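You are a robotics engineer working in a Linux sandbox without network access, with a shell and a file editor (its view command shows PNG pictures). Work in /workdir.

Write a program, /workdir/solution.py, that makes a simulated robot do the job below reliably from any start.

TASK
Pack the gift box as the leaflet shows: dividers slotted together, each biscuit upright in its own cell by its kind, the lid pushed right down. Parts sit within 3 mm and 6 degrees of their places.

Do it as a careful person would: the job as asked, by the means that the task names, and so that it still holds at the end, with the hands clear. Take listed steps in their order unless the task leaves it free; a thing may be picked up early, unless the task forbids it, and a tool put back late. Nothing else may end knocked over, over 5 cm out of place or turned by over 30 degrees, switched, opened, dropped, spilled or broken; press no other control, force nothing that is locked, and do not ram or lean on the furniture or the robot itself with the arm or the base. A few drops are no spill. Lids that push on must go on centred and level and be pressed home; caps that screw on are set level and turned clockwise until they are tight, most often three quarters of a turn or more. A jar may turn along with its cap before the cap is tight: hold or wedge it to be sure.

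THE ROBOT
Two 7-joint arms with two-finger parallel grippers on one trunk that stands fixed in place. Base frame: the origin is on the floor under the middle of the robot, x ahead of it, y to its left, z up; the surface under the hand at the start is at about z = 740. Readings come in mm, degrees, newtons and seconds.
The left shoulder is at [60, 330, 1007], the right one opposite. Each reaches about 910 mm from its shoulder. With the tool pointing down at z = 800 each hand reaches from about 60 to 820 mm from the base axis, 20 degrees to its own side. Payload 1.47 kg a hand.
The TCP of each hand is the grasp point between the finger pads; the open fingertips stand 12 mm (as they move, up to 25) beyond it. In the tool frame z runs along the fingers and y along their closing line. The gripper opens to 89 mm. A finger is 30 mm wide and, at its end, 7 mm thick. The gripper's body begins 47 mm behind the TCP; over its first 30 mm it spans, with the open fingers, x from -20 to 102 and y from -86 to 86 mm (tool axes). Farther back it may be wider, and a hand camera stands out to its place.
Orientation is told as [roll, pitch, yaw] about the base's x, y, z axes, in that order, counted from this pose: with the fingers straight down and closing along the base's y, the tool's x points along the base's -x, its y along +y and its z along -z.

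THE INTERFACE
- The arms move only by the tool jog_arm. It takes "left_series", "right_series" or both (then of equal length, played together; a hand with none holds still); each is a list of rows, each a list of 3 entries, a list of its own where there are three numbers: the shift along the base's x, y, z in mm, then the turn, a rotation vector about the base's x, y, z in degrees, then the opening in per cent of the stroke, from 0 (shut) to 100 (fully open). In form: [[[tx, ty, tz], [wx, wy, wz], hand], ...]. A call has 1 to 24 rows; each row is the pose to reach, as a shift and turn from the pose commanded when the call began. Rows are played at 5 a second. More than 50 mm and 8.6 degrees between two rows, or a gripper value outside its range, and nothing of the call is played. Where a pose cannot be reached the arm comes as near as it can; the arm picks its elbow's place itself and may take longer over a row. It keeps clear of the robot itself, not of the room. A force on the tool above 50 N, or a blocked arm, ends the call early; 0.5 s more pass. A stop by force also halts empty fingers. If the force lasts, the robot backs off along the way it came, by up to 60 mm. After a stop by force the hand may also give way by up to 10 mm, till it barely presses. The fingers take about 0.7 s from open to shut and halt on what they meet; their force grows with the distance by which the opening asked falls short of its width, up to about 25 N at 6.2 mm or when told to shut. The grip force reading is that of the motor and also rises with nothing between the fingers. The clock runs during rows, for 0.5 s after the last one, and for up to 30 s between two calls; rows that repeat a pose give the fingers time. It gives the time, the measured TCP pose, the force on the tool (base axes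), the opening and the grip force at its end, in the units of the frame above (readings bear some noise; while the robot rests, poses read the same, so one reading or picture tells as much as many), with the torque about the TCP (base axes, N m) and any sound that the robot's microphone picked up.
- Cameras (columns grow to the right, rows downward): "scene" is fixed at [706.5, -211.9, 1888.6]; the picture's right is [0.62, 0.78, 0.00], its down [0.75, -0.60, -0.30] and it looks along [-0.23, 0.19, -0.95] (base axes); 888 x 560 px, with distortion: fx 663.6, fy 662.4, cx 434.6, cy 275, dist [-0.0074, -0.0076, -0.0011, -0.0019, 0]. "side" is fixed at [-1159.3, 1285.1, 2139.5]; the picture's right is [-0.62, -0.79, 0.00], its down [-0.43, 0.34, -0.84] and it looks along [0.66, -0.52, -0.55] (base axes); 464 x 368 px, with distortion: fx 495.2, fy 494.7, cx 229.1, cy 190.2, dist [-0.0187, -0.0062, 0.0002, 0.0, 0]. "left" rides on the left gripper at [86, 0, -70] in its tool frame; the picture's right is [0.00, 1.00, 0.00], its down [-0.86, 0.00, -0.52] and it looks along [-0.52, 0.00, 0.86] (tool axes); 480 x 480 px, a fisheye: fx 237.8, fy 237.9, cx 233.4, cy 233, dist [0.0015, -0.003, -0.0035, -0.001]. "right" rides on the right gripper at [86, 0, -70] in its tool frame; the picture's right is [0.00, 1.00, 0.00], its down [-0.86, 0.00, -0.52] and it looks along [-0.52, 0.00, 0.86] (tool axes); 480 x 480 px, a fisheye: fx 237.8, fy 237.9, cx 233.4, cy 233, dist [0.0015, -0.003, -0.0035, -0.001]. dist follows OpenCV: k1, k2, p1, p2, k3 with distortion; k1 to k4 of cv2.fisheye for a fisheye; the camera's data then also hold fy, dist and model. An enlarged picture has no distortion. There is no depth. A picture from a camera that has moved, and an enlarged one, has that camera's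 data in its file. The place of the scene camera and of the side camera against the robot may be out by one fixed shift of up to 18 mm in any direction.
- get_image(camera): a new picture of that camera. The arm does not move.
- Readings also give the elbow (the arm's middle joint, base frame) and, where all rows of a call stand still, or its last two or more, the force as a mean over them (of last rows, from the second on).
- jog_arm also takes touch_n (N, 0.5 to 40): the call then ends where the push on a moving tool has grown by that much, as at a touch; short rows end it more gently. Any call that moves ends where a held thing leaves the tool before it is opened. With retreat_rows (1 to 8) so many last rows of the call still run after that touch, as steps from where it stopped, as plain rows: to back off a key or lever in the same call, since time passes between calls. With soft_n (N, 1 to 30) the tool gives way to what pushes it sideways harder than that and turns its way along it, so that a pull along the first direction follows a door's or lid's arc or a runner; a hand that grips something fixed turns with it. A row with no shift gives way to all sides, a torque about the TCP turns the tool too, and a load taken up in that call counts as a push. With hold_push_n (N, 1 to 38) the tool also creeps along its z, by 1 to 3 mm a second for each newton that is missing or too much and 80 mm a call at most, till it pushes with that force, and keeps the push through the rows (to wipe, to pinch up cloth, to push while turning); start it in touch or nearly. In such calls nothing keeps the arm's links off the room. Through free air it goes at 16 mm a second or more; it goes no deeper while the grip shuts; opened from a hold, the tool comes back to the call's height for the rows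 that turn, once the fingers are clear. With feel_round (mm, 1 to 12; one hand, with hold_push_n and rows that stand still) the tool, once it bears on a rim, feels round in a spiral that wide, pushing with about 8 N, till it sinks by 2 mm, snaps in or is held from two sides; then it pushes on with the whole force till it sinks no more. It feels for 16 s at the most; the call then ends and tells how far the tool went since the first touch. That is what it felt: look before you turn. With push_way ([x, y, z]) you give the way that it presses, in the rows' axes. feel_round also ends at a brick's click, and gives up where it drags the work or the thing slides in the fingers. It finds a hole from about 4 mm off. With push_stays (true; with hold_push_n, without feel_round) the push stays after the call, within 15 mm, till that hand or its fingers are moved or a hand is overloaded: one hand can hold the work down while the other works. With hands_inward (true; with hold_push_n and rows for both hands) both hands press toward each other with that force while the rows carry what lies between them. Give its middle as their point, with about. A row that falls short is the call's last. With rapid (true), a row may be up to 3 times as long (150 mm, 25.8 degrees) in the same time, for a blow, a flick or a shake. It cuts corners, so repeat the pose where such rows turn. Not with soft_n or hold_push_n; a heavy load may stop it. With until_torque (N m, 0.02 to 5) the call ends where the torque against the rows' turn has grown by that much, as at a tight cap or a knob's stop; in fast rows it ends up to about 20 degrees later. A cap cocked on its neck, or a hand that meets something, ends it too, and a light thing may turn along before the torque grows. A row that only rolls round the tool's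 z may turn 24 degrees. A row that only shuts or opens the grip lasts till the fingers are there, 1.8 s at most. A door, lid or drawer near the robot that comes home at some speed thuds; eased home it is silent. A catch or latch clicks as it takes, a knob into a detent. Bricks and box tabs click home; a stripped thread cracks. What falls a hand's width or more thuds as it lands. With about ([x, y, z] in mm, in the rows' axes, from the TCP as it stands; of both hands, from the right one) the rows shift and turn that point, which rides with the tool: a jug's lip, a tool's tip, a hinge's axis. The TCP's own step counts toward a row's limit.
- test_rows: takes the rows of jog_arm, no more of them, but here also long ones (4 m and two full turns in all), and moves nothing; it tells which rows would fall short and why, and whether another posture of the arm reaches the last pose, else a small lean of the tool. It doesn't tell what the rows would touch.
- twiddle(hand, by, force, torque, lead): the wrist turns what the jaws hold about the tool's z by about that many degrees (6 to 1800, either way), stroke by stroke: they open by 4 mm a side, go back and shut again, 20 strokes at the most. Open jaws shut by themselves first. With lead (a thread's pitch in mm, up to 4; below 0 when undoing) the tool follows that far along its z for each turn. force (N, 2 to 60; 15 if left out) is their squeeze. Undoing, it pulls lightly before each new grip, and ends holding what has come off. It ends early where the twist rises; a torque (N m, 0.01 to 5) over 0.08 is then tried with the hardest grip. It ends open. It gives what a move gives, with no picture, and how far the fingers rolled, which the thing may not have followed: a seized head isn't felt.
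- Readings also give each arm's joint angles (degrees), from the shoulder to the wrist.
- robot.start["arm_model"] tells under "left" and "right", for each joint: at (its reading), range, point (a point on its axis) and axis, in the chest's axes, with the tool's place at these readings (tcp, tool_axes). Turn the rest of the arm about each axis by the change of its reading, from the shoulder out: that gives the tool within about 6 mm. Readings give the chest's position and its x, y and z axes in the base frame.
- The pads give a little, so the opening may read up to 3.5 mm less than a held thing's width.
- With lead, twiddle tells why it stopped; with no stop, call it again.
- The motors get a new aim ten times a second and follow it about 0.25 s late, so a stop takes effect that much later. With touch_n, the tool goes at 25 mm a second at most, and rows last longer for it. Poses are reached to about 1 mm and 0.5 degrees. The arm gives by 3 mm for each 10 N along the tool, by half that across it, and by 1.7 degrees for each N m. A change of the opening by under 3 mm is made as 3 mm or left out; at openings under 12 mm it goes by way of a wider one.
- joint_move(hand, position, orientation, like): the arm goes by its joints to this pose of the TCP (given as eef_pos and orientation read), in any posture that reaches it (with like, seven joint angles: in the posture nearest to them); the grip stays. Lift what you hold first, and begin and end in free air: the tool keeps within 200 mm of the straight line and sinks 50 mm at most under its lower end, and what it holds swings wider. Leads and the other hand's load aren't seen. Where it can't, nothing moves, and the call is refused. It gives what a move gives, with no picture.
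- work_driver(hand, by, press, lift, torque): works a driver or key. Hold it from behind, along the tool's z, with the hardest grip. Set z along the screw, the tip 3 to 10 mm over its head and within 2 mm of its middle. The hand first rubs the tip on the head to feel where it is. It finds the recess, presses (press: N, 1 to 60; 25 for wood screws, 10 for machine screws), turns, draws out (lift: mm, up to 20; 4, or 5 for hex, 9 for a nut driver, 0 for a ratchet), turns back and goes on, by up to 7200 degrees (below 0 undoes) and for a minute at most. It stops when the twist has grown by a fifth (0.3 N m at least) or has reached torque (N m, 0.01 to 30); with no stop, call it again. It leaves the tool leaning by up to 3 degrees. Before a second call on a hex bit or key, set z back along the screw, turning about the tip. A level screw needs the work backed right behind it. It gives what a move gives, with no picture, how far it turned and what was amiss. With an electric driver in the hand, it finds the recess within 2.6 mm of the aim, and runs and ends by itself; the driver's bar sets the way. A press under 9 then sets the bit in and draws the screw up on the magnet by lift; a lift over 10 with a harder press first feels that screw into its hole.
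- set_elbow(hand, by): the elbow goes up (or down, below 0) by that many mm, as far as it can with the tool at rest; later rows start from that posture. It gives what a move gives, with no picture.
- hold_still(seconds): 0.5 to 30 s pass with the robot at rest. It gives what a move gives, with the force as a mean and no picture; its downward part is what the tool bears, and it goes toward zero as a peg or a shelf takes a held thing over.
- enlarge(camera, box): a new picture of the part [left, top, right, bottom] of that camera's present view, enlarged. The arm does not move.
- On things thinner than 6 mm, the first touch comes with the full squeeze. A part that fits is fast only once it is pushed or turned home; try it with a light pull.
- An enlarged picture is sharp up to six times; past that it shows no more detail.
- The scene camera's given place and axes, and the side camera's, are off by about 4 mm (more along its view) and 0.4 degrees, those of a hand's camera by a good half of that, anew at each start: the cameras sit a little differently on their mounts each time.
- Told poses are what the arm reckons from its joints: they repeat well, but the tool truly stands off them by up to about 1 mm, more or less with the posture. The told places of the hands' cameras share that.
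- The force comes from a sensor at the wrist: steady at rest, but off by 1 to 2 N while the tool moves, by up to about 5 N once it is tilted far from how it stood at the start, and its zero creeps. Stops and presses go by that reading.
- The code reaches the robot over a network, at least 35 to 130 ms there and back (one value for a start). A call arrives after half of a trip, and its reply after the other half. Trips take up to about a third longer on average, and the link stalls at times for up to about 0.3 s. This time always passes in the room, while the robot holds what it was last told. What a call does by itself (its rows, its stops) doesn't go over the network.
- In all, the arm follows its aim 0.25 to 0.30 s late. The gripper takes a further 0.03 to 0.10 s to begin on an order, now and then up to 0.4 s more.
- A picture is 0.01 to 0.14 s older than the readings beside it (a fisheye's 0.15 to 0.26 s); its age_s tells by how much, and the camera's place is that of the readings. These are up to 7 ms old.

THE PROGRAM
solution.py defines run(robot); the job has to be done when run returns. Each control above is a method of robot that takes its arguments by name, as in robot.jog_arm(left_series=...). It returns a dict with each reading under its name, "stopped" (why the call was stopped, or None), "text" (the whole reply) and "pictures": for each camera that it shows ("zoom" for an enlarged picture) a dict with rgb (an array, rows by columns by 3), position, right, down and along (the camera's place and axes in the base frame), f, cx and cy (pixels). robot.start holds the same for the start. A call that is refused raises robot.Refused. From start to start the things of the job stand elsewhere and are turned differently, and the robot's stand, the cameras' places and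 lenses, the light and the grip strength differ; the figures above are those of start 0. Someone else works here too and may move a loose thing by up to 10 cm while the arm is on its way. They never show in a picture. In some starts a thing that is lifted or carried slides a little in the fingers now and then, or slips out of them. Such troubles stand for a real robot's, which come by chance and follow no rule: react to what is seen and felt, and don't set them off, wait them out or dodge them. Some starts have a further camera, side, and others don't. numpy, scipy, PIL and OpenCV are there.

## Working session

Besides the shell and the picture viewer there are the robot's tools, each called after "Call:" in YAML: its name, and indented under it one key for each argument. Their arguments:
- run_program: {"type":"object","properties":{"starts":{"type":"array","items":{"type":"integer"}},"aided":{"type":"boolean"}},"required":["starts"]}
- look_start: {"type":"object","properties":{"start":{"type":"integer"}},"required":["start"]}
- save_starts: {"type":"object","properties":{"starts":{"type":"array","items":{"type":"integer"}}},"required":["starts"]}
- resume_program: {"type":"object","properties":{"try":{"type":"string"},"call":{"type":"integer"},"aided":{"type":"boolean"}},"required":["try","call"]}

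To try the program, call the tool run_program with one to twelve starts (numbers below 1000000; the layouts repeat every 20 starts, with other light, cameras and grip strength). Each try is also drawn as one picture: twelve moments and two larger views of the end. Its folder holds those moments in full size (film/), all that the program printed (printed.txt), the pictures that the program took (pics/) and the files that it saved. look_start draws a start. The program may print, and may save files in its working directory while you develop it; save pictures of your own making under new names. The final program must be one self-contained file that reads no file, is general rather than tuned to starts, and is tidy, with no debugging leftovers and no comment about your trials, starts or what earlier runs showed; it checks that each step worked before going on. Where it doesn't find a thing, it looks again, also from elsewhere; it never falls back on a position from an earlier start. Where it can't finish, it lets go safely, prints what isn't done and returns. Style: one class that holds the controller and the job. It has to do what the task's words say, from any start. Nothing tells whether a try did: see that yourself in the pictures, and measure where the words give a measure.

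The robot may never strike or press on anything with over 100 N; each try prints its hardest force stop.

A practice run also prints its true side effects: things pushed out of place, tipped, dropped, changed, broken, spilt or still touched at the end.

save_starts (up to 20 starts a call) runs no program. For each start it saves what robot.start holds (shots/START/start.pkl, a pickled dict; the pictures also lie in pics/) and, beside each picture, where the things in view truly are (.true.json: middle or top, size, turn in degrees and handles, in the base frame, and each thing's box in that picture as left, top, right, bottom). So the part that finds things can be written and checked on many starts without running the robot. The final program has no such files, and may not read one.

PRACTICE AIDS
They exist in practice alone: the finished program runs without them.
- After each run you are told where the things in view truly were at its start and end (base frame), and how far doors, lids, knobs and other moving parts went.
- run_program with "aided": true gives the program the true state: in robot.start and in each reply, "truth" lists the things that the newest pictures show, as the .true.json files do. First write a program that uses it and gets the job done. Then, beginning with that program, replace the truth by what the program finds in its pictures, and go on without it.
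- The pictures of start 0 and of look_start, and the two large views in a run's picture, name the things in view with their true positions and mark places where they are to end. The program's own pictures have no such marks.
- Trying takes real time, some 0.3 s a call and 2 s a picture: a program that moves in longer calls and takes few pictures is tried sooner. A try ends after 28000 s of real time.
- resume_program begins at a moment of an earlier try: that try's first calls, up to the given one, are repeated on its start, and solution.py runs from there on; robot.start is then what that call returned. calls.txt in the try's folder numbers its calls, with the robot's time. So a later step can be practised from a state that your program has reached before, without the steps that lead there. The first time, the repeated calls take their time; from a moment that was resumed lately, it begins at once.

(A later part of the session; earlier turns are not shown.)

```bash
cd /workdir && cat src/a_geometry.py src/b_pictures.py src/c_shapes.py
```

```text
"""Packs the biscuit gift box: dividers, biscuits, lid. Lengths are in mm, angles in degrees."""
from contextlib import suppress
from itertools import chain, product
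from types import SimpleNamespace

import cv2
import numpy as np
from scipy.linalg import block_diag
from scipy.optimize import least_squares
from scipy.spatial.transform import Rotation

# The robot.
SIDE = {'left': 1, 'right': -1}
OTHER = {'left': 'right', 'right': 'left'}
SHOULDER = {hand: np.array([60, 330 * side, 1007]) for hand, side in SIDE.items()}
STROKE = 88.8
TOOL_DOWN = np.diag([-1.0, 1.0, -1.0])
CAMERA_OFFSET = 86  # along the tool's x
X, Y, UP = np.eye(3)

# The work.
TABLE = 740.0
TRAY = TABLE + 10
BOX = np.array([106.0, 80.5, 42.0])  # half length, half width, height
WALL = 3.0
FLOOR = TABLE + 4
RIM = TABLE + BOX[2]
LID = np.array([110.3, 84.8, 23.0])
WINDOW = np.array([93.15, 67.65])
DIVIDER_HEIGHT = 24.0
DIVIDER_THICKNESS = 2.6
LONG, SHORT = 204.0, 153.0
BISCUIT_HALF_HEIGHT = 16.0
LEAFLET, LEAFLET_LEAN = (425, 300), 28

# The leaflet, in its order and in the box's frame. Dividers: length, x, y, turn.
DIVIDERS = [(LONG, 0, 25.5, 0), (LONG, 0, -25.5, 0),
            (SHORT, 0, 0, 90), (SHORT, 51, 0, 90), (SHORT, -51, 0, 90)]
CELLS = {'chocolate': [(76.5, 51), (76.5, -51), (-76.5, 51), (-76.5, -51)],
         'vanilla': [(76.5, 0), (-76.5, 0), (25.5, 51), (-25.5, -51)],
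         'pistachio': [(-25.5, 51), (25.5, -51), (25.5, 0), (-25.5, 0)]}


# ---------------------------------------------------------------- geometry

def pose(place=(0, 0, 0), axes=np.eye(3)):
    result = np.eye(4)
    result[:3, :3], result[:3, 3] = axes, place
    return result


def twist(x=0, y=0, z=0, about_x=0, about_y=0, about_z=0):
    """A shift and a turn (rotation vector) as a pose."""
    return pose((x, y, z), Rotation.from_rotvec([about_x, about_y, about_z], degrees=True).as_matrix())


def level(x, y, z, yaw=0):
    return twist(x, y, z, 0, 0, yaw)


def downward(x, y, z, yaw):
    """The pose of a tool that points straight down."""
    return level(x, y, z, yaw) @ pose(axes=TOOL_DOWN)


def inverse(frame):
    return pose(-frame[:3, :3].T @ frame[:3, 3], frame[:3, :3].T)


def apply(frame, points):
    return np.asarray(points, float) @ frame[:3, :3].T + frame[:3, 3]


def raised(frame, by):
    return level(0, 0, by) @ frame


def unit(vectors):
    vectors = np.asarray(vectors, float)
    return vectors / (np.linalg.norm(vectors, axis=-1, keepdims=True) + 1e-12)


def wrap(angle, period=360):
    return (angle + period / 2) % period - period / 2


def heading(frame):
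    """How far a frame is turned about the vertical, its tilt aside."""
    _, _, z, w = Rotation.from_matrix(frame[:3, :3]).as_quat()
    return wrap(2 * np.degrees(np.arctan2(z, w)))


def tool_yaw(tool):
    return heading(tool @ pose(axes=TOOL_DOWN))


def standing_on(place, axis):
    """A frame at a place whose z is this axis."""
    across = unit(np.cross(axis, (1, 0.01, 0.1)))
    return pose(place, np.column_stack([np.cross(across, axis), across, axis]))


def turn_between(start, end):
    return Rotation.from_matrix(end[:3, :3] @ start[:3, :3].T).as_rotvec(degrees=True)


def angle_between(a, b):
    return np.degrees(np.arccos(np.clip(unit(a) @ unit(b), -1, 1)))


def near(a, b, distance, angle):
    return np.linalg.norm(a[:3, 3] - b[:3, 3]) < distance and np.linalg.norm(turn_between(a, b)) < angle


def apart(a, b):
    """The distance between two points, seen from above."""
    return np.hypot(a[0] - b[0], a[1] - b[1])


def ramp(values, low, high):
    return np.clip((values - low) / (high - low), 0, 1)


def search(score, middle, scatter, rounds):
    """Seeks the best score by rounds of random tries, each drawn round the best of the round before."""
    random = np.random.default_rng(0)
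    steps = random.standard_normal((300, len(scatter))) @ scatter
    for _ in range(rounds):
        tries = middle + steps
        scores = score(tries)
        best = tries[np.argsort(-scores)[:20]]
        steps = random.standard_normal((150, 20)) @ (best - (middle + best.mean(0)) / 2) / np.sqrt(20)
        middle = best.mean(0)
    return middle, scores.max()


def azimuth(hand, place):
    return np.degrees(np.arctan2(place[1] - SHOULDER[hand][1], place[0] - SHOULDER[hand][0]))


def wrist_angle(hand, tool):
    """The last joint's angle when the tool points downward and the elbow is up."""
    return wrap(SIDE[hand] * (180 + tool_yaw(tool) - azimuth(hand, tool[:3, 3])))


def overreach(hand, tool):
    """By how much a pose lies beyond the arm's easy reach."""
    x, y, z = apply(inverse(tool), SHOULDER[hand])
    return max(np.hypot(np.hypot(x, y) - 76, z + 247) - 632, 0)


def cramp(hand, tool):
    """By how much a pose lies too near the shoulder."""
    return max(185 - apart(tool[:3, 3], SHOULDER[hand]), 0)


def fingertip(opening):
    """How far the fingertips stand beyond the TCP."""
    return np.interp(opening, [0, 22, 42, 53, 67, 89], [24.4, 25.1, 23.8, 22.4, 19.4, 12.2])


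def hand_blocks(opening):
    """One half of a hand as blocks in the tool's frame, each given by two corners: from the fingertip to the wrist."""
    tip, half = fingertip(opening), opening / 2
    return np.array([[(-15, 0, tip - 16), (15, half + 8.5, tip)], [(-15, 0, tip - 40), (15, half + 13, tip - 16)],
                     [(-20, 0, -47), (20, half + 28, tip - 38)], [(-40, 0, -130), (108, 62, -47)],
                     [(-55, 0, -330), (55, 55, -130)]])


def hand_points(tool, opening):
    """Points all over a hand."""
    shares = np.array(list(product(np.linspace(0, 1, 4), np.linspace(-1, 1, 5), np.linspace(0, 1, 5))))
    return apply(tool, np.vstack([low + (high - low) * shares for low, high in hand_blocks(opening)]))


def clearance(tool, opening, points):
    """The gap between a hand and the nearest of these points; below 0 where one is inside it."""
    local, blocks = apply(inverse(tool), points)[:, None], hand_blocks(opening)
    gaps = np.maximum(blocks[:, 0] - local, local - blocks[:, 1])
    gaps[..., 1] = np.abs(local[..., 1]) - blocks[:, 1, 1]
    return (np.linalg.norm(np.maximum(gaps, 0), axis=-1) + np.minimum(gaps.max(-1), 0)).min(initial=1000)


def sweep(hand, start, goal, wrist_now, step):
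    """Poses on the straight way to a goal; they spin the way that keeps the wrist off its stop."""
    wrist = wrist_angle(hand, goal) - wrist_now
    swing = azimuth(hand, goal[:3, 3]) - azimuth(hand, start[:3, 3]) + SIDE[hand] * wrist
    spin = swing + wrap(tool_yaw(goal) - tool_yaw(start) - swing)
    spun = level(0, 0, 0, spin) @ start
    lean = spun[:3, :3].T @ turn_between(spun, goal)
    shift = goal[:3, 3] - start[:3, 3]
    count = int(max(np.linalg.norm(shift) / step, (abs(spin) + np.linalg.norm(lean)) / 8.3)) + 1
    return [pose(start[:3, 3] + shift * share, (level(0, 0, 0, spin * share) @ start @ twist(0, 0, 0, *lean * share))[:3, :3])
            for share in np.arange(1, count + 1) / count]


# ---------------------------------------------------------------- pictures

def make_view(picture, tool, opening, mount):
    """A hand camera's picture with its geometry; mount corrects the camera's told pose."""
    axes = Rotation.from_matrix(np.column_stack([picture['right'], picture['down'], picture['along']]))
    told = pose(picture['position'], axes.as_matrix())
    view = SimpleNamespace(told=told, camera=told @ mount, tool=tool, opening=opening,
                           rgb=cv2.GaussianBlur(picture['rgb'].astype(np.float32), (0, 0), 0.6),
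                           focal=np.array([picture['f'], picture['fy']]),
                           centre=np.array([picture['cx'], picture['cy']]), lens=picture['dist'])
    view.eye = view.camera[:3, 3]
    free = np.zeros(view.rgb.shape[:2], np.uint8)
    cv2.circle(free, tuple(np.int32(view.centre)), 250, 1, -1)
    free[int(view.centre[1]) + 130:] = 0
    tip, half = fingertip(opening), opening / 2
    for side in (1, -1):
        for part in (((tip, 8), (tip - 38, 13)), ((tip - 36, 22), (-47, max(22, 58 - half)))):
            corners = [(x, side * (half + y), z) for x in (-15, 16) for z, thick in part for y in (0, thick)]
            cv2.fillConvexPoly(free, cv2.convexHull(np.int32(project(view, apply(tool, corners)) + 0.5)), 0)
    view.free = free.astype(np.float32)
    return view


def lens_factor(view, angle):
    return np.polyval([*view.lens[::-1], 1], angle ** 2)


def project(view, points):
    local = apply(inverse(view.camera), points)
    radius = np.linalg.norm(local[..., :2], axis=-1) + 1e-9
    angle = np.minimum(np.arctan2(radius, local[..., 2]), 1.35)
    return local[..., :2] * (angle * lens_factor(view, angle) / radius)[..., None] * view.focal + view.centre


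def sight(view, pixels):
    """The unit rays through these pixels, in the base frame."""
    flat = (pixels - view.centre) / view.focal
    angle = bent = np.linalg.norm(flat, axis=-1) + 1e-12
    for _ in range(4):
        angle = bent / lens_factor(view, angle)
    local = np.concatenate([flat * (np.sin(angle) / bent)[..., None], np.cos(angle)[..., None]], -1)
    return local @ view.camera[:3, :3].T


def sample(image, pixels):
    pixels = np.asarray(pixels, np.float32)
    values = cv2.remap(image, pixels.reshape(-1, pixels.shape[-2], 2), None, cv2.INTER_LINEAR)
    return values.reshape(pixels.shape[:-1] + image.shape[2:])


def colours(rgb):
    """Brightness, warmth (blue to red) and tint (green to magenta), all as logarithms.

    Shade and the light's colour move the first two, but hardly the tint."""
    red, green, blue = np.moveaxis(np.log(rgb + 6), -1, 0)
    return np.stack([(red + green + blue) / 3, red - blue, red + blue - 2 * green], -1)


def plan(view, height, middle, reach, grain):
    """The picture laid out on a level plane: its points, their colours and which are seen."""
    steps = np.arange(-reach, reach + grain / 2, grain)
    x, y = np.meshgrid(middle[0] + steps, middle[1] + steps)
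    points = np.dstack([x, y, np.full_like(x, height)])
    pixels = project(view, points)
    return points, colours(sample(view.rgb, pixels)), sample(view.free, pixels) > 0.99


# ---------------------------------------------------------------- box, lid, leaflet

def oblong(size, profile):
    """The magenta box or lid, with its frame under its middle; profile lists its side's corners as (inset, height)."""
    def outline(eye):
        for out, way, half, reach in ((X, Y, size[0], size[1] - 7), (Y, X, size[1], size[0] - 7)):
            for sign in (1, -1):
                inset, height = max(profile, key=lambda p: (half - p[0] - sign * eye @ out) / (eye[2] - p[1]))
                for step in np.linspace(-reach, reach, int(reach / 1.5)):
                    yield sign * out * (half - inset) + way * step + UP * height, way, sign * out

    return SimpleNamespace(size=size, outline=outline, tint=1)


def plate(length):
    """A yellow divider, with its frame in its middle."""
    def outline(eye):
        for way, first, second in ((X, Y, UP), (UP, X, Y), (Y, UP, X)):
            reach = max(half @ way - 4, 0.4)
            for a, b in product((first, -first), (second, -second)):
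                if (eye @ a > half @ first) != (eye @ b > half @ second):
                    for step in np.linspace(-reach, reach, max(int(reach / 1.5), 5)):
                        yield (a + b) * half + way * step, way, b if eye @ a > half @ first else a

    half = np.array([length, DIVIDER_THICKNESS, DIVIDER_HEIGHT]) / 2
    return SimpleNamespace(outline=outline, tint=-1)


BOX_SHAPE = oblong(BOX, [(0, 0), (0, BOX[2] - 1.7), (1, BOX[2])])
LID_SHAPE = oblong(LID, [(0, 0), (0, LID[2])])


def trace(view, form, frame, reach):
    """Seeks the step in tint within reach pixels of each point of a shape's silhouette."""
    points, along, outward = map(np.array, zip(*form.outline(apply(inverse(frame), view.eye))))
    pixels = project(view, apply(frame, points))
    tangent = unit(project(view, apply(frame, points + along)) - pixels)
    normal = tangent[:, ::-1] * [-1, 1]
    normal *= np.sign(np.sum((project(view, apply(frame, points + outward)) - pixels) * normal, 1))[:, None]
    steps = np.arange(-reach - 2, reach + 2.01, 0.25)
    lines = pixels[:, None] + normal[:, None] * steps[:, None]
    rgb = np.mean([sample(view.rgb, lines + tangent[:, None] * side) for side in (-0.6, 0, 0.6)], 0)
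    tint = np.maximum(form.tint * colours(rgb)[..., 2], -0.12)
    ink = form.tint * rgb @ [1, -2, 1]
    steps, drop, slope = steps[8:-8], tint[:, 2:-14] - tint[:, 14:-2], ink[:, 5:-11] - ink[:, 11:-5]
    coarse = np.argmax(drop * (1 - 0.4 * (steps / reach) ** 2), 1)
    fine = np.argmax(np.where(np.abs(steps - steps[coarse, None]) <= 1.5, slope, 0), 1).clip(2, len(steps) - 3)
    index = np.arange(len(points))
    before, peak, after = (slope[index, fine + k] for k in (-2, 0, 2))
    offset = steps[fine] + 0.5 * np.clip(0.5 * (before - after) / np.minimum(before - 2 * peak + after, -1e-6), -1, 1)
    seen = np.min([sample(view.free, pixels + normal * k) for k in (-2, 0, 2.5)], 0) > 0.5
    found = seen & (drop[index, coarse] > (0.25 if form.tint > 0 else 0.12)) & (peak >= np.maximum(before, after))
    return SimpleNamespace(points=points[found], along=along[found], seen=points[seen], seen_along=along[seen],
                           rays=sight(view, pixels + normal * offset[:, None])[found] @ view.camera[:3, :3])


def misfit(edges, camera, frame):
    """By how many pixels the traced edges miss the shape."""
    local = inverse(camera) @ frame
    planes = unit(np.cross(apply(local, edges.points), edges.along @ local[:3, :3].T))
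    return 238 * np.sum(planes * edges.rays, 1)


def tamed(errors):
    """Errors in pixels, shrunk where they are large, so that stray edges count for little."""
    return 0.5 * np.arcsinh(errors / 0.5)


def fit_shape(views, form, frame, spread, reaches=(8, 4, 2)):
    """Fits a shape to its edges. spread tells how far it may be off in each of its own six freedoms.

    Returns its frame, or None where the pictures don't bear it out."""
    spread = np.array(spread, float)
    free = np.flatnonzero(spread)
    change = np.zeros(6)

    def errors(values):
        change[free] = values
        moved = frame @ twist(*change)
        return np.concatenate([tamed(misfit(t, v.camera, moved)) for t, v in zip(traces, views)] + [values / spread[free]])

    for reach in reaches:
        traces = [trace(view, form, frame @ twist(*change), reach) for view in views]
        result = least_squares(errors, change[free])
        change[free] = result.x
    seen = np.vstack([t.seen_along for t in traces]).sum(0)
    fitting = np.vstack([t.along for t in traces])[np.abs(result.fun[:-len(free)]) < tamed(1.2)].sum(0)
    ends_missing = spread[0] and fitting[1:].sum() < max(2, 0.2 * seen[1:].sum())
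    if ends_missing or fitting.sum() < 0.4 * seen.sum() or fitting[0] < 15:
        return None
    return frame @ twist(*change)


def fit_mount(views, box):
    """Finds how the camera sits on the hand from views of the box; returns that, the box and the misfit."""
    values = np.zeros(9)

    def unpack(x):
        return twist(*x[:6]), box @ level(x[6], x[7], 0, x[8])

    def errors(x):
        mount, frame = unpack(x)
        return np.concatenate([misfit(t, v.told @ mount, frame) for t, v in zip(traces, views)]
                              + [x[:3] / 2, x[3:6] / 0.1])

    for reach in (9, 4, 2):
        mount, frame = unpack(values)
        for view in views:
            view.camera = view.told @ mount
        traces = [trace(view, BOX_SHAPE, frame, reach) for view in views]
        values = least_squares(errors, values, loss='soft_l1', f_scale=0.3).x
    mount, frame = unpack(values)
    share = min(np.sum(np.abs(misfit(t, v.told @ mount, frame)) < 1) / max(len(t.seen), 1) for t, v in zip(traces, views))
    return mount, frame, share


def seek_frame(view, lid, base=TABLE):
    """Finds the box, or the lid, which looks like it but has a ribbon, anywhere in a view and at about this height."""
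    form = LID_SHAPE if lid else BOX_SHAPE
    top, band, grain = form.size[2], 16 if lid else 4, 3
    magenta = 0
    for height, weight in ((top - 1, 0.6), (top - 6 if lid else 8, 0.4)):
        points, colour, seen = plan(view, base + height, view.eye, 450, grain)
        magenta = magenta + weight * np.where(seen, ramp(colour[..., 2], 0.15, 0.5), 0.4)
    x, y = np.meshgrid(*[np.arange(-48, 49) * grain] * 2)
    candidates = []
    for yaw in range(0, 180, 3):
        local = apply(level(0, 0, 0, -yaw), np.dstack([x, y, 0 * x]))
        ring = np.abs(np.max(np.abs(local[..., :2]) - form.size[:2], -1) + band / 2) < band / 2
        score = cv2.matchTemplate(np.float32(magenta), np.float32(ring / ring.sum()), cv2.TM_CCORR)
        for _ in range(2):
            _, best, _, (column, row) = cv2.minMaxLoc(score)
            candidates.append((best, *points[row + 48, column + 48, :2], yaw))
            cv2.circle(score, (column, row), 40, 0, -1)
    tried = []
    for best, x, y, yaw in sorted(candidates, reverse=True):
        if best < 0.55 or len(tried) == 5:
            break
        if any(apart((x, y), other) < 12 and abs(wrap(yaw - other[2], 180)) < 5 for other in tried):
            continue
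        tried.append((x, y, yaw))
        frame = fit_shape([view], form, level(x, y, base, yaw), (20, 20, 15, 8 * lid, 8 * lid, 10), (12, 8, 4, 2))
        if frame is not None and ribboned(view, form, frame) == lid and (lid or abs(frame[2, 3] - TABLE) < 13):
            return frame
    return None


def ribboned(view, form, frame):
    """Whether a ribbon crosses the long sides near their middle."""
    spots = [(x, side * (form.size[1] - 2), form.size[2]) for side in (1, -1) for x in range(-30, 31, 2)]
    pixels = project(view, apply(frame, spots))
    return bool(np.sum((colours(sample(view.rgb, pixels))[:, 2] < 0) & (sample(view.free, pixels) > 0.5)) >= 4)


def within(frame, half, points, margin=0):
    """Which points lie over an oblong."""
    return np.all(np.abs(apply(inverse(frame), points)[..., :2]) < np.add(half[:2], margin), -1)


def blobs(mask, points, least):
    """The points of each patch of a plan that has at least so many of them."""
    count, labels, stats, _ = cv2.connectedComponentsWithStats(np.uint8(mask))
    return [points[labels == k] for k in range(1, count) if stats[k, cv2.CC_STAT_AREA] >= least]


def seek_leaflet(views, box):
    """Points all over the leaflet, which leans back from the longest near edge of the largest white patch."""
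    paper = False
    for view in views:
        points, colour, seen = plan(view, TABLE + 1, box[:3, 3], 560, 3)
        wood = np.median(colour[seen & within(box, BOX, points, 60) & ~within(box, BOX, points, 20)], 0)
        white = colour[..., 0] - wood[0] - 0.6 * (colour[..., 1] - wood[1])
        paper = paper | (seen & (white > 0.55) & (np.abs(colour[..., 2]) < 0.2))
    paper &= ~within(box, BOX, points, 3) & (points[..., 0] > box[0, 3])
    paper = cv2.morphologyEx(np.uint8(paper), cv2.MORPH_OPEN, np.ones((3, 3)))
    patches = blobs(cv2.morphologyEx(paper, cv2.MORPH_CLOSE, np.ones((3, 3))), points, 1500)
    if not patches:
        return None
    hull = cv2.approxPolyDP(cv2.convexHull(np.float32(max(patches, key=len)[:, :2])), 7, True)[:, 0]
    start, end = max(zip(hull, np.roll(hull, -1, 0)), key=lambda edge: edge[0][1] - edge[1][1])
    left_end = level(*start, TABLE, np.degrees(np.arctan2(*(start - end))) * -1)
    across, up = np.meshgrid(np.arange(0, LEAFLET[0] + 1, 12), np.arange(0, LEAFLET[1] + 1, 12))
    lean = np.radians(LEAFLET_LEAN)
    return apply(left_end, np.dstack([up * np.sin(lean), -across, up * np.cos(lean)])).reshape(-1, 3)


def covers(points, eye, place):
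    """Whether a sheet, given by points all over it, stands in the line of sight to a place."""
    ray = unit(place - eye)
    return np.linalg.norm(np.cross(points - eye, ray), axis=1).min(initial=1000) < 10


def hide_lid(view, lid):
    """Takes what a lid's frame and ribbon cover out of a view; its window stays."""
    rows, columns = np.indices(view.free.shape)
    rays = sight(view, np.dstack([columns, rows])) @ lid[:3, :3]
    eye = apply(inverse(lid), view.eye)
    top, bottom = (np.abs(eye + rays * (height - eye[2]) / np.minimum(rays[..., 2:], -1e-3))[..., :2]
                   for height in (LID[2], 0))
    window = np.all(top < WINDOW - 2, -1) & (top[..., 0] > 11) & np.all(bottom < LID[:2] - 6, -1)
    beside = np.any(top > LID[:2] + 2, -1) & np.any(bottom > LID[:2] + 2, -1)
    view.free *= window | beside


def rim_points(frame, half, heights):
    """Points round an oblong at these heights."""
    points = [(a, b) for a in np.linspace(-1, 1, 27) for b in (-1, 1)]
    points += [point[::-1] for point in points]
    return apply(frame, [(a * half[0], b * half[1], z) for a, b in points for z in heights])
```

```bash
cd /workdir && cat src/d_biscuits.py src/e_dividers.py; cat dev/build.sh dev/res.py dev/tail.py dev/sum.sh
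```

```text
# ---------------------------------------------------------------- biscuits

# A biscuit as rings (radius, height over its middle): the iced top and the paper cup.
ICING = np.array([(19.4, -1.2), (19.5, 4.5), (18.2, 8.2), (14.8, 12.2), (8, 15.2), (0, 16)])
CUP = np.array([(17, -16), (20.6, -1.5)])
AROUND = np.column_stack([f(np.linspace(0, 2 * np.pi, 32, endpoint=False)) for f in (np.cos, np.sin)])
SKIN = np.array([(*way * radius, height) for radius, height in (*ICING, *CUP) for way in AROUND[::2]])
CONTRAST = np.array([2.0, 2.5, 3.5])  # the weights of brightness, warmth and tint
PATCH, PATCH_GRAIN = 60, 0.5


def likeness(colour, kind):
    """How well colours suit a kind's icing, the icing of any kind (None) or the paper 'cup', from 0 to 1."""
    warmth, tint = colour[..., 1], colour[..., 2]
    if kind is None:
        return np.max([likeness(colour, other) for other in CELLS], 0)
    if kind == 'cup':
        return ramp(warmth, 0.5, 0.25) * ramp(np.abs(tint), 0.25, 0.12) * ramp(colour[..., 0], 3.6, 4.2)
    if kind == 'pistachio':
        return ramp(tint, -0.4, -0.65)
    if kind == 'vanilla':
        return ramp(tint, -0.06, -0.16) * ramp(tint, -0.7, -0.55)
    return ramp(tint, 0.04, 0.12) * ramp(tint, 0.55, 0.4) * ramp(warmth, -0.2, 0.1)


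def seek_biscuits(view, height=TRAY + 18):
    """Round patches of a biscuit's size and colour: (kind, place); the kind is None where only the cup shows."""
    grain = 2
    points, colour, seen = plan(view, height, view.eye, 420, grain)
    smooth, inside = (cv2.GaussianBlur(colour, (0, 0), size / grain) for size in (2, 6))
    rings = [np.roll(smooth, tuple(np.int32(way * 28 / grain)), (0, 1)) for way in AROUND[::2]]
    contrasts = np.sort([np.linalg.norm((inside - ring) * CONTRAST, axis=-1).clip(0, 1.5) for ring in rings], 0)
    score = cv2.GaussianBlur(np.float32(contrasts[:8].mean(0)), (0, 0), 2)
    darker = np.median([ring[..., 0] for ring in rings], 0) - inside[..., 0]
    whole = cv2.erode(np.uint8(seen), cv2.getStructuringElement(cv2.MORPH_ELLIPSE, (19, 19)), borderValue=0) > 0
    found = []
    for row, column in np.argwhere((score > 0.45) & (score == cv2.dilate(score, np.ones((17, 17)))) & whole):
        core = smooth[row - 5:row + 6, column - 5:column + 6]
        likes = {kind: likeness(core, kind).mean() for kind in CELLS}
        likes['chocolate'] *= darker[row, column] > -0.35
        kind = max(likes, key=likes.get)
        if likes[kind] + likeness(core, 'cup').mean() * (darker[row, column] < -0.25) > 0.4:
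            found.append((kind if likes[kind] > 0.2 else None, points[row, column]))
    return found


def face_on(view, place, kind):
    """The part of a view round a place, as if seen face on."""
    toward = unit(view.eye - place)
    across = unit(np.cross(toward, view.camera[:3, 1]))
    frame = pose(place, np.column_stack([across, np.cross(toward, across), toward]))
    x, y = np.meshgrid(*[np.arange(-PATCH, PATCH, PATCH_GRAIN)] * 2)
    pixels = project(view, apply(frame, np.dstack([x, y, 0 * x])))
    colour = colours(cv2.GaussianBlur(sample(view.rgb, pixels), (0, 0), 0.8))
    smooth = cv2.GaussianBlur(colour, (0, 0), 1.5)
    return SimpleNamespace(frame=frame, distance=np.linalg.norm(view.eye - place), free=sample(view.free, pixels),
                           colour=np.float32(colour * CONTRAST),
                           likes=[np.float32(likeness(smooth, part)) for part in (kind, 'cup')])


def silhouette(patch, rings, places, axes):
    """The outline of a stack of rings in a patch, for many poses at once: poses by directions by 2."""
    places, axes = apply(inverse(patch.frame), places), axes @ patch.frame[:3, :3]
    ways = np.column_stack([AROUND, np.zeros(len(AROUND))])
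    radial = unit(ways - (axes @ ways.T)[..., None] * axes[:, None])
    points = (places[:, None, None] + rings[:, 1:] * axes[:, None, None] + rings[:, :1] * radial[:, :, None])
    flat = points[..., :2] * patch.distance / (patch.distance - points[..., 2:])
    outermost = np.argmax(np.einsum('pkri,ki->pkr', flat, AROUND), -1)
    return np.take_along_axis(flat, outermost[..., None, None], 2)[:, :, 0]


def evidence(patch, places, axes):
    """How well a patch bears out each of many poses of a biscuit; about 1 for a true one."""
    def read(image, points):
        return sample(image, (points + PATCH) / PATCH_GRAIN)

    outlines = [silhouette(patch, rings, places, axes) for rings in (ICING, CUP)]
    facing = axes @ patch.frame[:3, 2]
    total = 0
    for own, other, like, in_front in zip(outlines, outlines[::-1], patch.likes, (facing > 0, facing <= 0)):
        beyond = np.max(own @ AROUND.T - np.sum(other * AROUND, -1)[:, None], -1)
        shown = np.where(in_front[:, None], 1, ramp(beyond, 0.5, 2.5)) * read(patch.free, own)
        step = np.linalg.norm(read(patch.colour, own - AROUND * 1.1) - read(patch.colour, own + AROUND * 1.1), axis=-1)
        inner, outer = read(like, own - AROUND * 2.5), read(like, own + AROUND * 2.5)
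        worth = np.tanh(step) * (0.4 + 0.6 * inner) + 0.25 * (inner - outer) - 0.25
        total = total + np.mean(shown * worth, 1) * np.where(in_front, 1, 0.6)
    return total


def fit_biscuit(views, kind, place, axis, spread, sway, rounds=10):
    """Searches round a pose; spread (3 by 3) scales the random shifts, sway the random turns of the axis."""
    def score(tries):
        return np.mean([evidence(patch, tries[:, :3], unit(tries[:, 3:])) for patch in patches], 0)

    patches = [face_on(view, place, kind) for view in views]
    best, worth = search(score, np.concatenate([place, axis]), block_diag(spread, np.radians(sway) * np.eye(3)), rounds)
    return SimpleNamespace(kind=kind, place=best[:3], axis=unit(best[3:]), score=worth)


def size_up_biscuit(views, kind, place):
    """The pose of a biscuit near a place: flat on its base or its top, tilted or on its side. None if there's none."""
    flat = fit_biscuit(views, kind, place, UP if kind else -UP, np.diag([4, 4, 7]), 0)
    free = fit_biscuit(views, kind, flat.place, flat.axis, np.eye(3) * 2, 15, 14)
    if free.score < 0.6 or kind is None:
        starts = [-flat.axis] + [np.append(way, 0) for way in AROUND[::4]]
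        free = max([free] + [fit_biscuit(views, kind, place, axis, np.diag([5, 5, 7]), 18, 14) for axis in starts],
                   key=lambda biscuit: biscuit.score)
    best = free if angle_between(free.axis, flat.axis) > 10 and free.score > flat.score + 0.04 else flat
    return best if best.score > 0.35 else None


def seated_biscuit(views, kind, middle):
    """Where a biscuit of this kind stands upright in the cell with this middle, or None if none does."""
    biscuit = fit_biscuit(views, kind, middle, UP, np.diag([2.5, 2.5, 0]), 0, 6)
    top = biscuit.place + [(*way * radius, 14) for way in AROUND for radius in (5, 10, 14)]
    iced = np.mean([likeness(colours(sample(view.rgb, project(view, top))), kind) for view in views])
    return biscuit.place if biscuit.score > 0.38 and iced > 0.7 and apart(biscuit.place, middle) < 7.5 else None


def seek_change(before, after):
    """The place in the box where two views of it from one pose differ by a biscuit. None if nowhere."""
    x, y = np.meshgrid(*[np.arange(8 - half, half - 8, 2.0) for half in BOX[:2]])
    points = np.dstack([x, y, np.full_like(x, 30)])
    old, new = (cv2.GaussianBlur(colours(sample(view.rgb, project(view, apply(view.box, points)))), (0, 0), 1)
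                for view in (before, after))
    change = np.linalg.norm((new - old - np.median(new - old, (0, 1))) * CONTRAST, axis=-1)
    change = cv2.GaussianBlur(ramp(change, 0.3, 0.8), (0, 0), 6, borderType=cv2.BORDER_CONSTANT)
    return apply(after.box, points.reshape(-1, 3)[change.argmax()]) if change.max() > 0.4 else None


# ---------------------------------------------------------------- loose dividers

def yellowness(colour):
    return ramp(colour[..., 2], -0.04, -0.2) * ramp(colour[..., 1], -0.3, 0)


def seek_dividers(view, length, height=TRAY + DIVIDER_HEIGHT / 2):
    """Yellow strips as long as a divider: the frame at the middle of each, how well it suits and how broad it is."""
    grain = 2
    points, colour, seen = plan(view, height, view.eye, 360, grain)
    yellow, cells = np.float32(yellowness(colour) * seen), length / grain
    candidates = []
    for yaw in np.arange(0, 180, 1.5):
        turn = cv2.getRotationMatrix2D((len(yellow) // 2,) * 2, yaw, 1)
        turned, places = (cv2.warpAffine(np.float32(image), turn, yellow.shape) for image in (yellow, points))
        pieces, spots, broad = (cv2.blur(turned, size) for size in ((11, 1), (5, 3), (int(cells) | 1, 13)))
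        line = np.sort([np.roll(pieces, round(share * cells), 1) for share in np.linspace(-0.41, 0.41, 8)], 0)[:2].mean(0)
        beyond = np.maximum(*(np.roll(spots, side * round(0.53 * cells + 3), 1) for side in (1, -1)))
        score = line + 0.2 * broad - 0.5 * beyond
        for peak in zip(*np.nonzero((score > 0.55) & (score == cv2.dilate(score, np.ones((9, 31)))))):
            candidates.append(SimpleNamespace(place=places[peak], frame=level(*places[peak], yaw),
                                              score=score[peak], breadth=broad[peak]))
    strips = []
    for strip in sorted(candidates, key=lambda strip: -strip.score):
        if not any(lies_along(strip.frame, other.frame, 14) for other in strips):
            strips.append(strip)
    return strips


def lies_along(frame, other, distance):
    """Whether one strip lies on the line of another."""
    return within(other, (80, distance), frame[:3, 3]) and abs(frame[:3, 0] @ other[:3, 0]) > np.cos(np.radians(20))


def fit_divider(views, length, frame):
    """Searches for a divider round a frame; returns the best frame and its score."""
    def moved(tries):
        turns = Rotation.from_matrix(frame[:3, :3]) * Rotation.from_euler('xyz', tries[..., 3:], degrees=True)
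        return apply(frame, tries[..., :3]), turns.as_matrix()

    def step(view, image, points, outward):
        inner, outer = (sample(image, project(view, points + outward * k)) for k in (-1, 1))
        return np.mean(np.tanh((outer[..., 1] - inner[..., 1]) / 0.2) * inner[..., 2] * outer[..., 2], 1)

    def score(tries):
        middle, axes = moved(tries)
        middle, along, normal, up = (part[:, None] for part in (middle, *axes.transpose(2, 0, 1)))
        line = middle + np.linspace(-0.47, 0.47, 14)[:, None] * length * along
        across = middle + np.array([[-8], [0], [8]]) * up
        total = 0
        for view, image in zip(views, images):
            out = unit(np.cross(along, view.eye - middle))
            corner = sum(np.sign(np.sum(out * way, -1, keepdims=True)) * way * size / 2
                         for way, size in ((normal, DIVIDER_THICKNESS), (up, DIVIDER_HEIGHT)))
            face = sample(image, project(view, np.hstack([line + up * 7, line - up * 7])))
            total = total + 0.3 * np.mean(face[..., 0] * face[..., 2], 1)
            for side in (1, -1):
                total += 0.25 * step(view, image, line + side * corner, side * 1.5 * out)
                total += 0.1 * step(view, image, across + side * along * length / 2, side * 2.5 * along)
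        return total / len(views)

    images = [np.float32(np.dstack([yellowness(colour), colour[..., 2].clip(-0.5, 0), view.free]))
              for view in views for colour in [colours(view.rgb)]]
    best, worth = search(score, np.zeros(6), np.diag([9, 6, 6, 20, 4, 3]), 14)
    return pose(*moved(best)), worth


def slot_depth(views, length, frame):
    """How plainly a divider's slots show where they belong in this frame."""
    spots, side = ((-51, 0, 51), 1) if length == LONG else ((-25.5, 25.5), -1)
    points = apply(frame, [[[(x + beside, 0, side * z) for z in (5, 7, 9, 11)] for x in spots] for beside in (0, -6, 6)])
    steps = []
    for view in views:
        slot, *beside = colours(sample(view.rgb, project(view, points))) * CONTRAST
        steps.append(np.linalg.norm(slot - beside, axis=-1).min(0).mean(-1))
    return np.max(steps, 0).min()


def shows_whole(views, length, frame):
    """Whether a divider's edges show in each sixth of its length."""
    traces = [trace(view, plate(length), frame, 2) for view in views]
    fitting = [t.points[np.abs(misfit(t, v.camera, frame)) < 1.2] for t, v in zip(traces, views)]
    fitting, seen = (np.histogram(np.vstack(points)[:, 0], 6, (-length / 2, length / 2))[0]
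                     for points in (fitting, [t.seen for t in traces]))
    return np.all(fitting >= 0.25 * seen + 2)


def settle_divider(views, length, frame):
    return fit_shape(views, plate(length), frame, (5, 5, 5, 20, 3, 3), (5, 3, 2))


def size_up_divider(views, length, rough):
    """A divider's frame from close views, however it lies, with z toward its top edge. None if it isn't there."""
    fits = [fit_divider(views, length, rough @ twist(about_x=roll)) for roll in range(0, 180, 45)]
    for frame, _ in sorted(fits, key=lambda fit: -fit[1]):
        frame = settle_divider(views, length, frame)
        if frame is not None and shows_whole(views, length, frame):
            frame = max(frame, frame @ twist(about_x=180), key=lambda frame: slot_depth(views, length, frame))
            if slot_depth(views, length, frame) > 0.4:
                return frame
    return None


def crowding(views, tool, width, opening):
    """The share of the fingers' room, beside a divider this wide, that looks yellow or magenta in all views."""
    aside = np.outer((1, -1), np.arange(width / 2 + 2.5, opening / 2 + 10, 1.5)).ravel()
    points = apply(tool, list(product(range(-17, 18, 5), aside, fingertip(opening) - np.arange(0, 22, 4))))
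    taken = 1
    for view in views:
        pixels = project(view, points)
        colour = colours(sample(view.rgb, pixels))
        taken = np.minimum(taken, yellowness(colour) + ramp(colour[:, 2], 0.25, 0.5) + 1 - sample(view.free, pixels))
    return taken.mean()
#!/bin/bash
# build.sh final | dev [extra file]
cd /workdir
if [ "$1" = final ]; then cat src/[a-z]_*.py > solution.py; else cat src/[a-z]_*.py dev/tail.py $2 > solution.py; fi
python3 -m py_compile solution.py && wc -l solution.py
exec(open('/workdir/dev/u4.py').read().split("if __name__")[0])
import os,re
ims=[]
for r in sorted(glob.glob('/workdir/runs/'+sys.argv[1]+'_*')):
    log=open(r+'/log.txt').read().split('\n'); ev=[]
    for l in log:
        w=l.split()
        if len(w)<3: continue
        t=w[0].split('.')[0]
        if w[1]=='DROP': ev.append('DROP%s@%s'%(w[3],t))
        elif w[1]=='ERROR' or 'Traceback' in l: ev.append('ERR@'+t)
        elif w[1]=='call' and ('left the' in l or 'leaves' in l or 'no longer' in l or 'slip' in l): ev.append('SLIP@'+t)
        elif w[1]=='<' and w[2] in ('take_divider','scoop_divider','insert_divider','take_biscuit','measure_biscuit','take_lid','put_lid_on','turn_divider','turn_biscuit','meet') and w[4] in ('None','False'): ev.append(w[2]+'-@'+t)
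        elif w[1]=='>' and w[2] in ('scoop_divider','turn_biscuit','shift_biscuit','clear_box'): ev.append(w[2]+'@'+t)
        elif w[1]=='size_up_divider' and w[-1]=='None': ev.append('sz-@'+t)
    ev.append('drags%d'%sum('> drag_biscuit' in l for l in log))
    n=max(int(f[1:-4]) for f in os.listdir(r) if re.match(r'v\d+\.pkl',f)); v=loadv(f'{r}/v{n}'); box=pickle.load(open(f'{r}/v{n}.pkl','rb'))['box']
    o=''
    if v.truth:
        try:
            e=offsets(v,box); o='off '+' '.join('%.1f'%x for x in sorted([np.hypot(*x) for x in e.values()])[::-1][:3])+' n%d'%len(e)
        except Exception: pass
    print(r.split('start')[1],o,' '.join(ev).replace('_divider','D').replace('_biscuit','B'),open(r+'/printed.txt').read()[:100].strip())
    f=cv2.imread(r+'/film.png'); ims.append(label(cv2.resize(f[600:,:640],(480,300),interpolation=cv2.INTER_AREA),r.split('start')[1]))
show(ims,4)


# ======================= development only =======================
import pickle as _pk, functools as _ft, sys as _sys, traceback as _tb
np.set_printoptions(suppress=True, precision=2, linewidth=200)
_LOG = open('log.txt', 'w', buffering=1)
_P = [None]
def _log(*a): print('%6.1f' % _P[0].now['time'], *a, file=_LOG)
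def _fmt(x):
    if isinstance(x, np.ndarray) and x.shape == (4, 4):
        return 'T(%.1f %.1f %.1f|%.1f t%.1f)' % (*x[:3, 3], heading(x) if x[2, 2] > 0.01 else tool_yaw(x), np.degrees(np.arccos(min(1, abs(x[2, 2])))))
    if isinstance(x, SimpleNamespace):
        if hasattr(x, 'rgb'): return 'v%s' % getattr(x, 'n', '?')
        if hasattr(x, 'frame'): return 'D(%s s%.2f b%.2f)' % (_fmt(x.frame), getattr(x, 'score', 0), getattr(x, 'breadth', 0))
        if hasattr(x, 'score'): return 'B(%s %s t%.0f s%.2f)' % (x.kind, x.place.round(1), angle_between(x.axis, UP), x.score)
        if hasattr(x, 'outline'): return 'S%d' % (2 * x.size[0]) if hasattr(x, 'size') else 'plate'
        if hasattr(x, 'place'): return 'R(%s)' % x.place.round(1)
    if isinstance(x, (list, tuple)): return '[' + ' '.join(_fmt(y) for y in x[:14]) + ']'
    if isinstance(x, np.ndarray): return str(x.round(1)).replace('\n', '') if x.size < 10 else 'arr'
    if isinstance(x, float): return '%.2f' % x
    return str(x)
def _wrap(f, name, method, enter=True):
    if isinstance(f, staticmethod): return f
    @_ft.wraps(f)
    def g(*a, **k):
        b = a[1:] if method else a
        if enter: _log('>', name, *map(_fmt, b))
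        try: r = f(*a, **k)
        except Exception as e:
            if name.startswith(('pack_', 'get_ready')): _log(_tb.format_exc() if not isinstance(e, RuntimeError) else 'ERROR %s' % e)
            raise
        _log('<' if enter else ' ', name, *([] if enter else map(_fmt, b[:3])), '=', _fmt(r))
        return r
    return g
_QUIET = set('tool width holds play way move feel grip rise travel stops park easiest either_way look effort awkwardness missed lies_free middle obstacles seek_lid find clamp close_in lift look_from look_down look_over view_box pack is_loose seated best_grip pinch put_back'.split())
for _n, _f in list(vars(Packer).items()):
    if callable(_f) and not _n.startswith('_') and _n not in _QUIET: setattr(Packer, _n, _wrap(_f, _n, True))
for _n in ('fit_shape', 'size_up_biscuit', 'seek_frame', 'seek_biscuits', 'seek_dividers', 'size_up_divider', 'seated_biscuit', 'seek_change'):
    globals()[_n] = _wrap(globals()[_n], _n, False, False)
_fm = fit_mount
def fit_mount(*a):
    r = _fm(*a); _log('  mount', r[0][:3, 3], Rotation.from_matrix(r[0][:3, :3]).as_rotvec(degrees=True), _fmt(r[1]), round(r[2], 2)); return r
class _Robot:
    def __init__(s, r): s.r = r; s.start = r.start; s.Refused = r.Refused; s.pic = None; s.calls = 0
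    def __getattr__(s, n):
        def g(**k):
            s.calls += 1
            r = getattr(s.r, n)(**k)
            if n == 'get_image': s.pic = r
            if n in ('jog_arm', 'joint_move'):
                h = k.get('hand') or ('left' if 'left_series' in k else 'right')
                snd = [l[:90] for l in r['text'].split('\n') if any(w in l for w in ('thud', 'click', 'crack', 'short'))]
                if r['stopped'] or snd or 'touch_n' in k:
                    _log('  call', s.calls, h, r[h + '_eef_pos'], r[h + '_orientation'], 'F', r[h + '_force'], 'M', r[h + '_moment'], 'w', r[h + '_grip_width'], (r['stopped'] or '')[:120], *snd)
            return r
        return g
_look = Packer.look
_N = [0]
_LAST = {}
def _inhand(s, hand, r):
    if not s.holds(hand) or not r.get('truth'): return []
    T = s.tool(hand)
    t = min(r['truth'], key=lambda t: np.linalg.norm(t['centre'] - apply(T, (0, 0, 28))))
    return ['HELD', t['name'][:9], apply(inverse(T), t['centre']).round(1), 'yaw', round(wrap(t['yaw'] - tool_yaw(T), 180), 1), 'tilt', t['tilt'], 'F', s.now[hand + '_gripper_force']]
def _look2(s, hand):
    v = _look(s, hand); _N[0] += 1; v.n = _N[0]; r = s.robot.pic
    _pk.dump(dict(pic=r['pictures'][hand], truth=r.get('truth'), now={k: x for k, x in s.now.items() if k.startswith(hand)}, hand=hand, mount=s.mount[hand], box=s.box, leaflet=s.leaflet, slots=list(s.slots)), open('v%d.pkl' % v.n, 'wb'))
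    _log('  look v%d' % v.n, 'call', s.robot.calls, hand, _fmt(v.tool), 'w', s.width(hand), 'J3 %.0f' % s.now[hand + '_joint angles'][2], *_inhand(s, hand, r))
    return v
Packer.look = _look2
def _new(robot):
    p = Packer(_Robot(robot)); _P[0] = p
    return p
def run(robot):
    p = _new(robot)
    try: p.pack()
    except Exception: _tb.print_exc(); _log(_tb.format_exc())
#!/bin/bash
# sum.sh run from to : compact log
awk -v a=${2:-0} -v b=${3:-99999} '$1+0>=a && $1+0<=b' /workdir/runs/$1/log.txt | grep -v "${4:-look v\|fit_shape\|see_box\|seek_frame\|> lower_div\|> take_div\|> find_div}" | cut -c1-${W:-190}
```

```bash
cd /workdir && tail -60 runs/024_start132/log.txt | grep -v "fit_shape\|see_box" | cut -c1-230; echo; dev/sum.sh 024_start130 275 330 "fit_shape\|see_box"
```

```text
 273.8 < place_biscuit = None
 275.2   look v53 call 185 left T(494.2 56.4 930.4|82.7 t0.0) w 47.3 J3 16
 275.2   seated_biscuit [v53] chocolate [417.2  60.4 760. ] = [420.   61.4 760. ]
 275.2   seated_biscuit [v53] chocolate [556.  -60.1 760. ] = None
 275.2   seated_biscuit [v53] chocolate [568.9  41.1 760. ] = None
 275.2 > find_biscuit chocolate
 277.9   look v54 call 187 left T(469.9 326.0 1060.2|89.9 t0.2) w 47.3 J3 -1
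 277.9   seek_biscuits v54 = [[chocolate [737.8 116.5 768. ]] [pistachio [429.8 164.5 768. ]] [pistachio [335.8 178.5 768. ]] [None [713.8 188.5 768. ]] [pistachio [503.8 204.5 768. ]] [pistachio [579.8 204.5 768. ]] [None [109.8 
 277.9   size_up_biscuit [v54] chocolate [577.8 374.5 768. ] = B(chocolate [586.2 378.7 749. ] t0 s0.56)
 277.9 < find_biscuit = [left B(chocolate [581.7 373.3 764. ] t0 s0.56)]
 277.9 > fetch_biscuit left chocolate B(chocolate [581.7 373.3 764. ] t0 s0.56)
 277.9 > measure_biscuit left B(chocolate [581.7 373.3 764. ] t0 s0.56)
 281.9   look v55 call 189 left T(491.2 371.7 844.6|90.4 t0.4) w 58.5 J3 -5
 283.8   look v56 call 191 left T(672.1 374.6 844.8|90.8 t0.1) w 58.5 J3 -3
 285.3   look v57 call 193 left T(581.5 373.4 835.0|90.4 t0.1) w 58.5 J3 -3
 285.3   size_up_biscuit [v55 v56 v57] chocolate [581.7 373.3 764. ] = B(chocolate [581.5 375.  765.8] t0 s0.68)
 285.3 < measure_biscuit = B(chocolate [581.5 375.  765.8] t0 s0.68)
 285.3 > take_biscuit left B(chocolate [581.5 375.  765.8] t0 s0.68) T(581.5 375.0 786.8|90.6 t0.0) 58
 288.3   call 196 left [581.4, 374.5, 786.1] [-0.1, 0.0, 90.4] F [0.0, 0.4, 0.4] M [-0.04, 0.0, 0.01] w 58.5 
 293.6 < take_biscuit = T(-0.6 0.0 20.7|0.0 t0.2)
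 293.6 < fetch_biscuit = [left T(-0.6 0.0 20.7|0.0 t0.2)]
 293.6 > place_biscuit left [-76.50 51] T(-0.6 0.0 20.7|0.0 t0.2)
 296.5   look v58 call 201 left T(555.4 -60.8 835.4|82.9 t0.4) w 40.9 J3 8 HELD short div [-53.   26.7  79.2] yaw -0.9 tilt 3 F 7.6
 297.6   call 203 left [555.7, -61.3, 807.7] [0.2, 0.2, 82.5] F [0.1, 0.4, 0.1] M [-0.04, 0.01, 0.0] w 40.9 
 301.5 < place_biscuit = None
 303.2   look v59 call 207 left T(493.7 54.4 930.4|82.5 t0.0) w 46.8 J3 10
 303.2   seated_biscuit [v59] chocolate [555.5 -60.  760. ] = [561.8 -60.9 760. ]
 303.2   seated_biscuit [v59] chocolate [568.4  41.1 760. ] = None
 303.2 > find_biscuit chocolate
 305.9   look v60 call 209 left T(469.9 326.3 1060.5|90.2 t0.2) w 46.8 J3 -6
 305.9   seek_biscuits v60 = [[chocolate [738.3 116.6 768. ]] [pistachio [430.3 164.6 768. ]] [pistachio [336.3 178.6 768. ]] [None [714.3 190.6 768. ]] [pistachio [504.3 204.6 768. ]] [pistachio [580.3 204.6 768. ]] [None [110.3 
 305.9   size_up_biscuit [v60] chocolate [286.3 370.6 768. ] = B(chocolate [268.8 383.7 728.4] t22 s0.50)
 305.9 < find_biscuit = [left B(chocolate [286.8 371.2 764. ] t22 s0.50)]
 305.9 > fetch_biscuit left chocolate B(chocolate [286.8 371.2 764. ] t22 s0.50)
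 305.9 > measure_biscuit left B(chocolate [286.8 371.2 764. ] t22 s0.50)
 311.1   look v61 call 211 left T(247.8 362.8 843.6|100.3 t0.2) w 58.0 J3 -11
 312.6   look v62 call 213 left T(375.5 387.8 845.3|100.8 t0.1) w 58.0 J3 -16
 314.2   look v63 call 215 left T(286.8 371.4 835.1|100.8 t0.3) w 58.0 J3 -13
 314.2   size_up_biscuit [v61 v62 v63] chocolate [286.8 371.2 764. ] = B(chocolate [284.1 375.9 761.8] t33 s0.69)
 314.2 < measure_biscuit = B(chocolate [284.1 375.9 761.8] t33 s0.69)
 314.2 > take_biscuit left B(chocolate [284.1 375.9 761.8] t33 s0.69) T(272.7 376.9 779.4|171.2 t32.9) 58
 314.2   call 216 left [264.9, 377.2, 825.4] [-1.2, 19.3, 141.6] F [-0.1, 0.4, 0.6] M [-0.03, 0.03, 0.0] w 58.0  left hand out of reach, approached as far as the arm can: row 9 (row 9: joint 2, 4 at its 
 320.0 > lift_elbow left T(265.3 377.1 930.5|141.8 t19.2)
 322.1 < lift_elbow = True
 322.1   call 219 left [260.4, 377.9, 898.3] [-1.9, 22.9, 149.5] F [0.2, 0.0, 0.9] M [0.02, 0.09, -0.01] w 58.0  left hand out of reach, approached as far as the arm can: row 2 (row 2: the arm would meet
 324.3 > lift_elbow left T(260.3 377.3 930.3|149.8 t23.1)
 325.1 < lift_elbow = True
 325.1   call 222 left [258.1, 377.6, 909.2] [-1.8, 24.7, 153.5] F [-0.2, 0.5, 1.0] M [-0.03, 0.04, -0.02] w 58.0  left hand out of reach, approached as far as the arm can: row 1 (row 1: the arm would meet
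 326.9 > lift_elbow left T(257.8 377.2 929.6|153.8 t25.0)
 326.9 < lift_elbow = False
 326.9 ERROR the left hand cannot get to [248. 379. 817.]

 277.3   call 176 left [536.1, 364.7, 786.1] [0.1, -0.1, 100.4] F [-0.2, -0.1, 0.1] M [0.01, -0.04, 0.0] w 57.5 
 283.7 < take_biscuit = T(-0.0 0.0 20.5|0.0 t0.0)
 283.7 < fetch_biscuit = [left T(-0.0 0.0 20.5|0.0 t0.0)]
 283.7 > place_biscuit left [76.50 -51] T(-0.0 0.0 20.5|0.0 t0.0)
 286.1   look v52 call 182 left T(633.6 75.6 834.3|89.2 t0.2) w 39.7 J3 2 HELD chocolate [-0.4 -0.3 25.3] yaw 75.8 tilt 0 F 8.7
 287.4   look v53 call 184 left T(634.8 71.4 835.4|89.0 t0.1) w 39.7 J3 2 HELD chocolate [-0.6 -0.2 24.4] yaw 75.0 tilt 0 F 7.9
 287.4 > find_box left v53
 287.4   seek_frame v53 = None
 291.4   look v54 call 187 left T(479.2 125.9 1060.0|89.9 t0.2) w 39.7 J3 4 HELD chocolate [-0.   0.2 25. ] yaw 75.1 tilt 0 F 8.0
 291.4   seek_frame v54 = T(582.3 0.7 740.2|89.1 t0.0)
 291.4 < find_box = None
 294.2   look v55 call 189 left T(634.9 76.2 834.8|89.1 t0.3) w 39.7 J3 2 HELD chocolate [-0.9 -0.  23.8] yaw 75.9 tilt 0 F 8.5
 294.2 < place_biscuit = None
 296.9   call 191 left [535.8, 365.3, 793.6] [0.0, -0.2, 100.4] F [0.0, -0.2, 0.3] M [0.0, -0.02, -0.01] w 39.3 stopped in row 13 (left hand): the force on the tool changed by as much as was
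 304.9   look v56 call 195 left T(583.0 49.5 930.2|89.2 t0.2) w 51.7 J3 8
 306.2   look v57 call 197 left T(583.7 55.8 929.5|89.2 t0.2) w 51.7 J3 8
 306.2   seated_biscuit [v57] chocolate [634.1  75.8 760. ] = None
 306.2   seated_biscuit [v57] chocolate [529.6 -75.5 760. ] = None
 306.2   seated_biscuit [v57] chocolate [631.6 -77.2 760. ] = None
 306.2 > clear_box left v47
 307.7   look v58 call 199 left T(582.9 54.7 930.0|88.7 t0.5) w 51.7 J3 8
 307.7   seek_change v47 v58 = None
 307.7 < clear_box = None
 307.7 > find_biscuit chocolate
 310.6   look v59 call 201 left T(469.8 326.1 1060.3|90.4 t0.1) w 51.7 J3 -4
 310.6   seek_biscuits v59 = [[chocolate [629.6  87.  768. ]] [None [573.6  89.  768. ]] [chocolate [627.6 115.  768. ]] [pistachio [703.6 137.  768. ]] [None [769.6 155.  768. ]] [pistachio
 310.6   size_up_biscuit [v59] chocolate [533.6 367.  768. ] = B(chocolate [536.3 368.9 757.5] t0 s0.54)
 310.6 < find_biscuit = [left B(chocolate [535.2 366.6 764. ] t0 s0.54)]
 310.6 > fetch_biscuit left chocolate B(chocolate [535.2 366.6 764. ] t0 s0.54)
 310.6 > measure_biscuit left B(chocolate [535.2 366.6 764. ] t0 s0.54)
 314.7   look v60 call 203 left T(446.7 349.5 845.1|100.4 t0.2) w 57.5 J3 -6
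 316.9   look v61 call 205 left T(624.2 383.8 844.4|100.4 t0.2) w 57.5 J3 -8
 318.5   look v62 call 207 left T(534.9 366.5 835.0|100.8 t0.3) w 57.5 J3 -8
 318.5   size_up_biscuit [v60 v61 v62] chocolate [535.2 366.6 764. ] = B(chocolate [534.7 365.5 765.4] t0 s0.75)
 318.5 < measure_biscuit = B(chocolate [534.7 365.5 765.4] t0 s0.75)
 318.5 > take_biscuit left B(chocolate [534.7 365.5 765.4] t0 s0.75) T(534.7 365.5 786.4|100.6 t0.0) 58
 321.6   call 210 left [534.4, 364.9, 786.4] [0.1, -0.2, 100.4] F [-0.3, -0.1, -0.1] M [0.0, -0.06, 0.01] w 57.5 
 328.2 < take_biscuit = T(-0.5 0.0 21.0|0.0 t0.2)
 328.2 < fetch_biscuit = [left T(-0.5 0.0 21.0|0.0 t0.2)]
 328.2 > place_biscuit left [76.50 -51] T(-0.5 0.0 21.0|0.0 t0.2)
```

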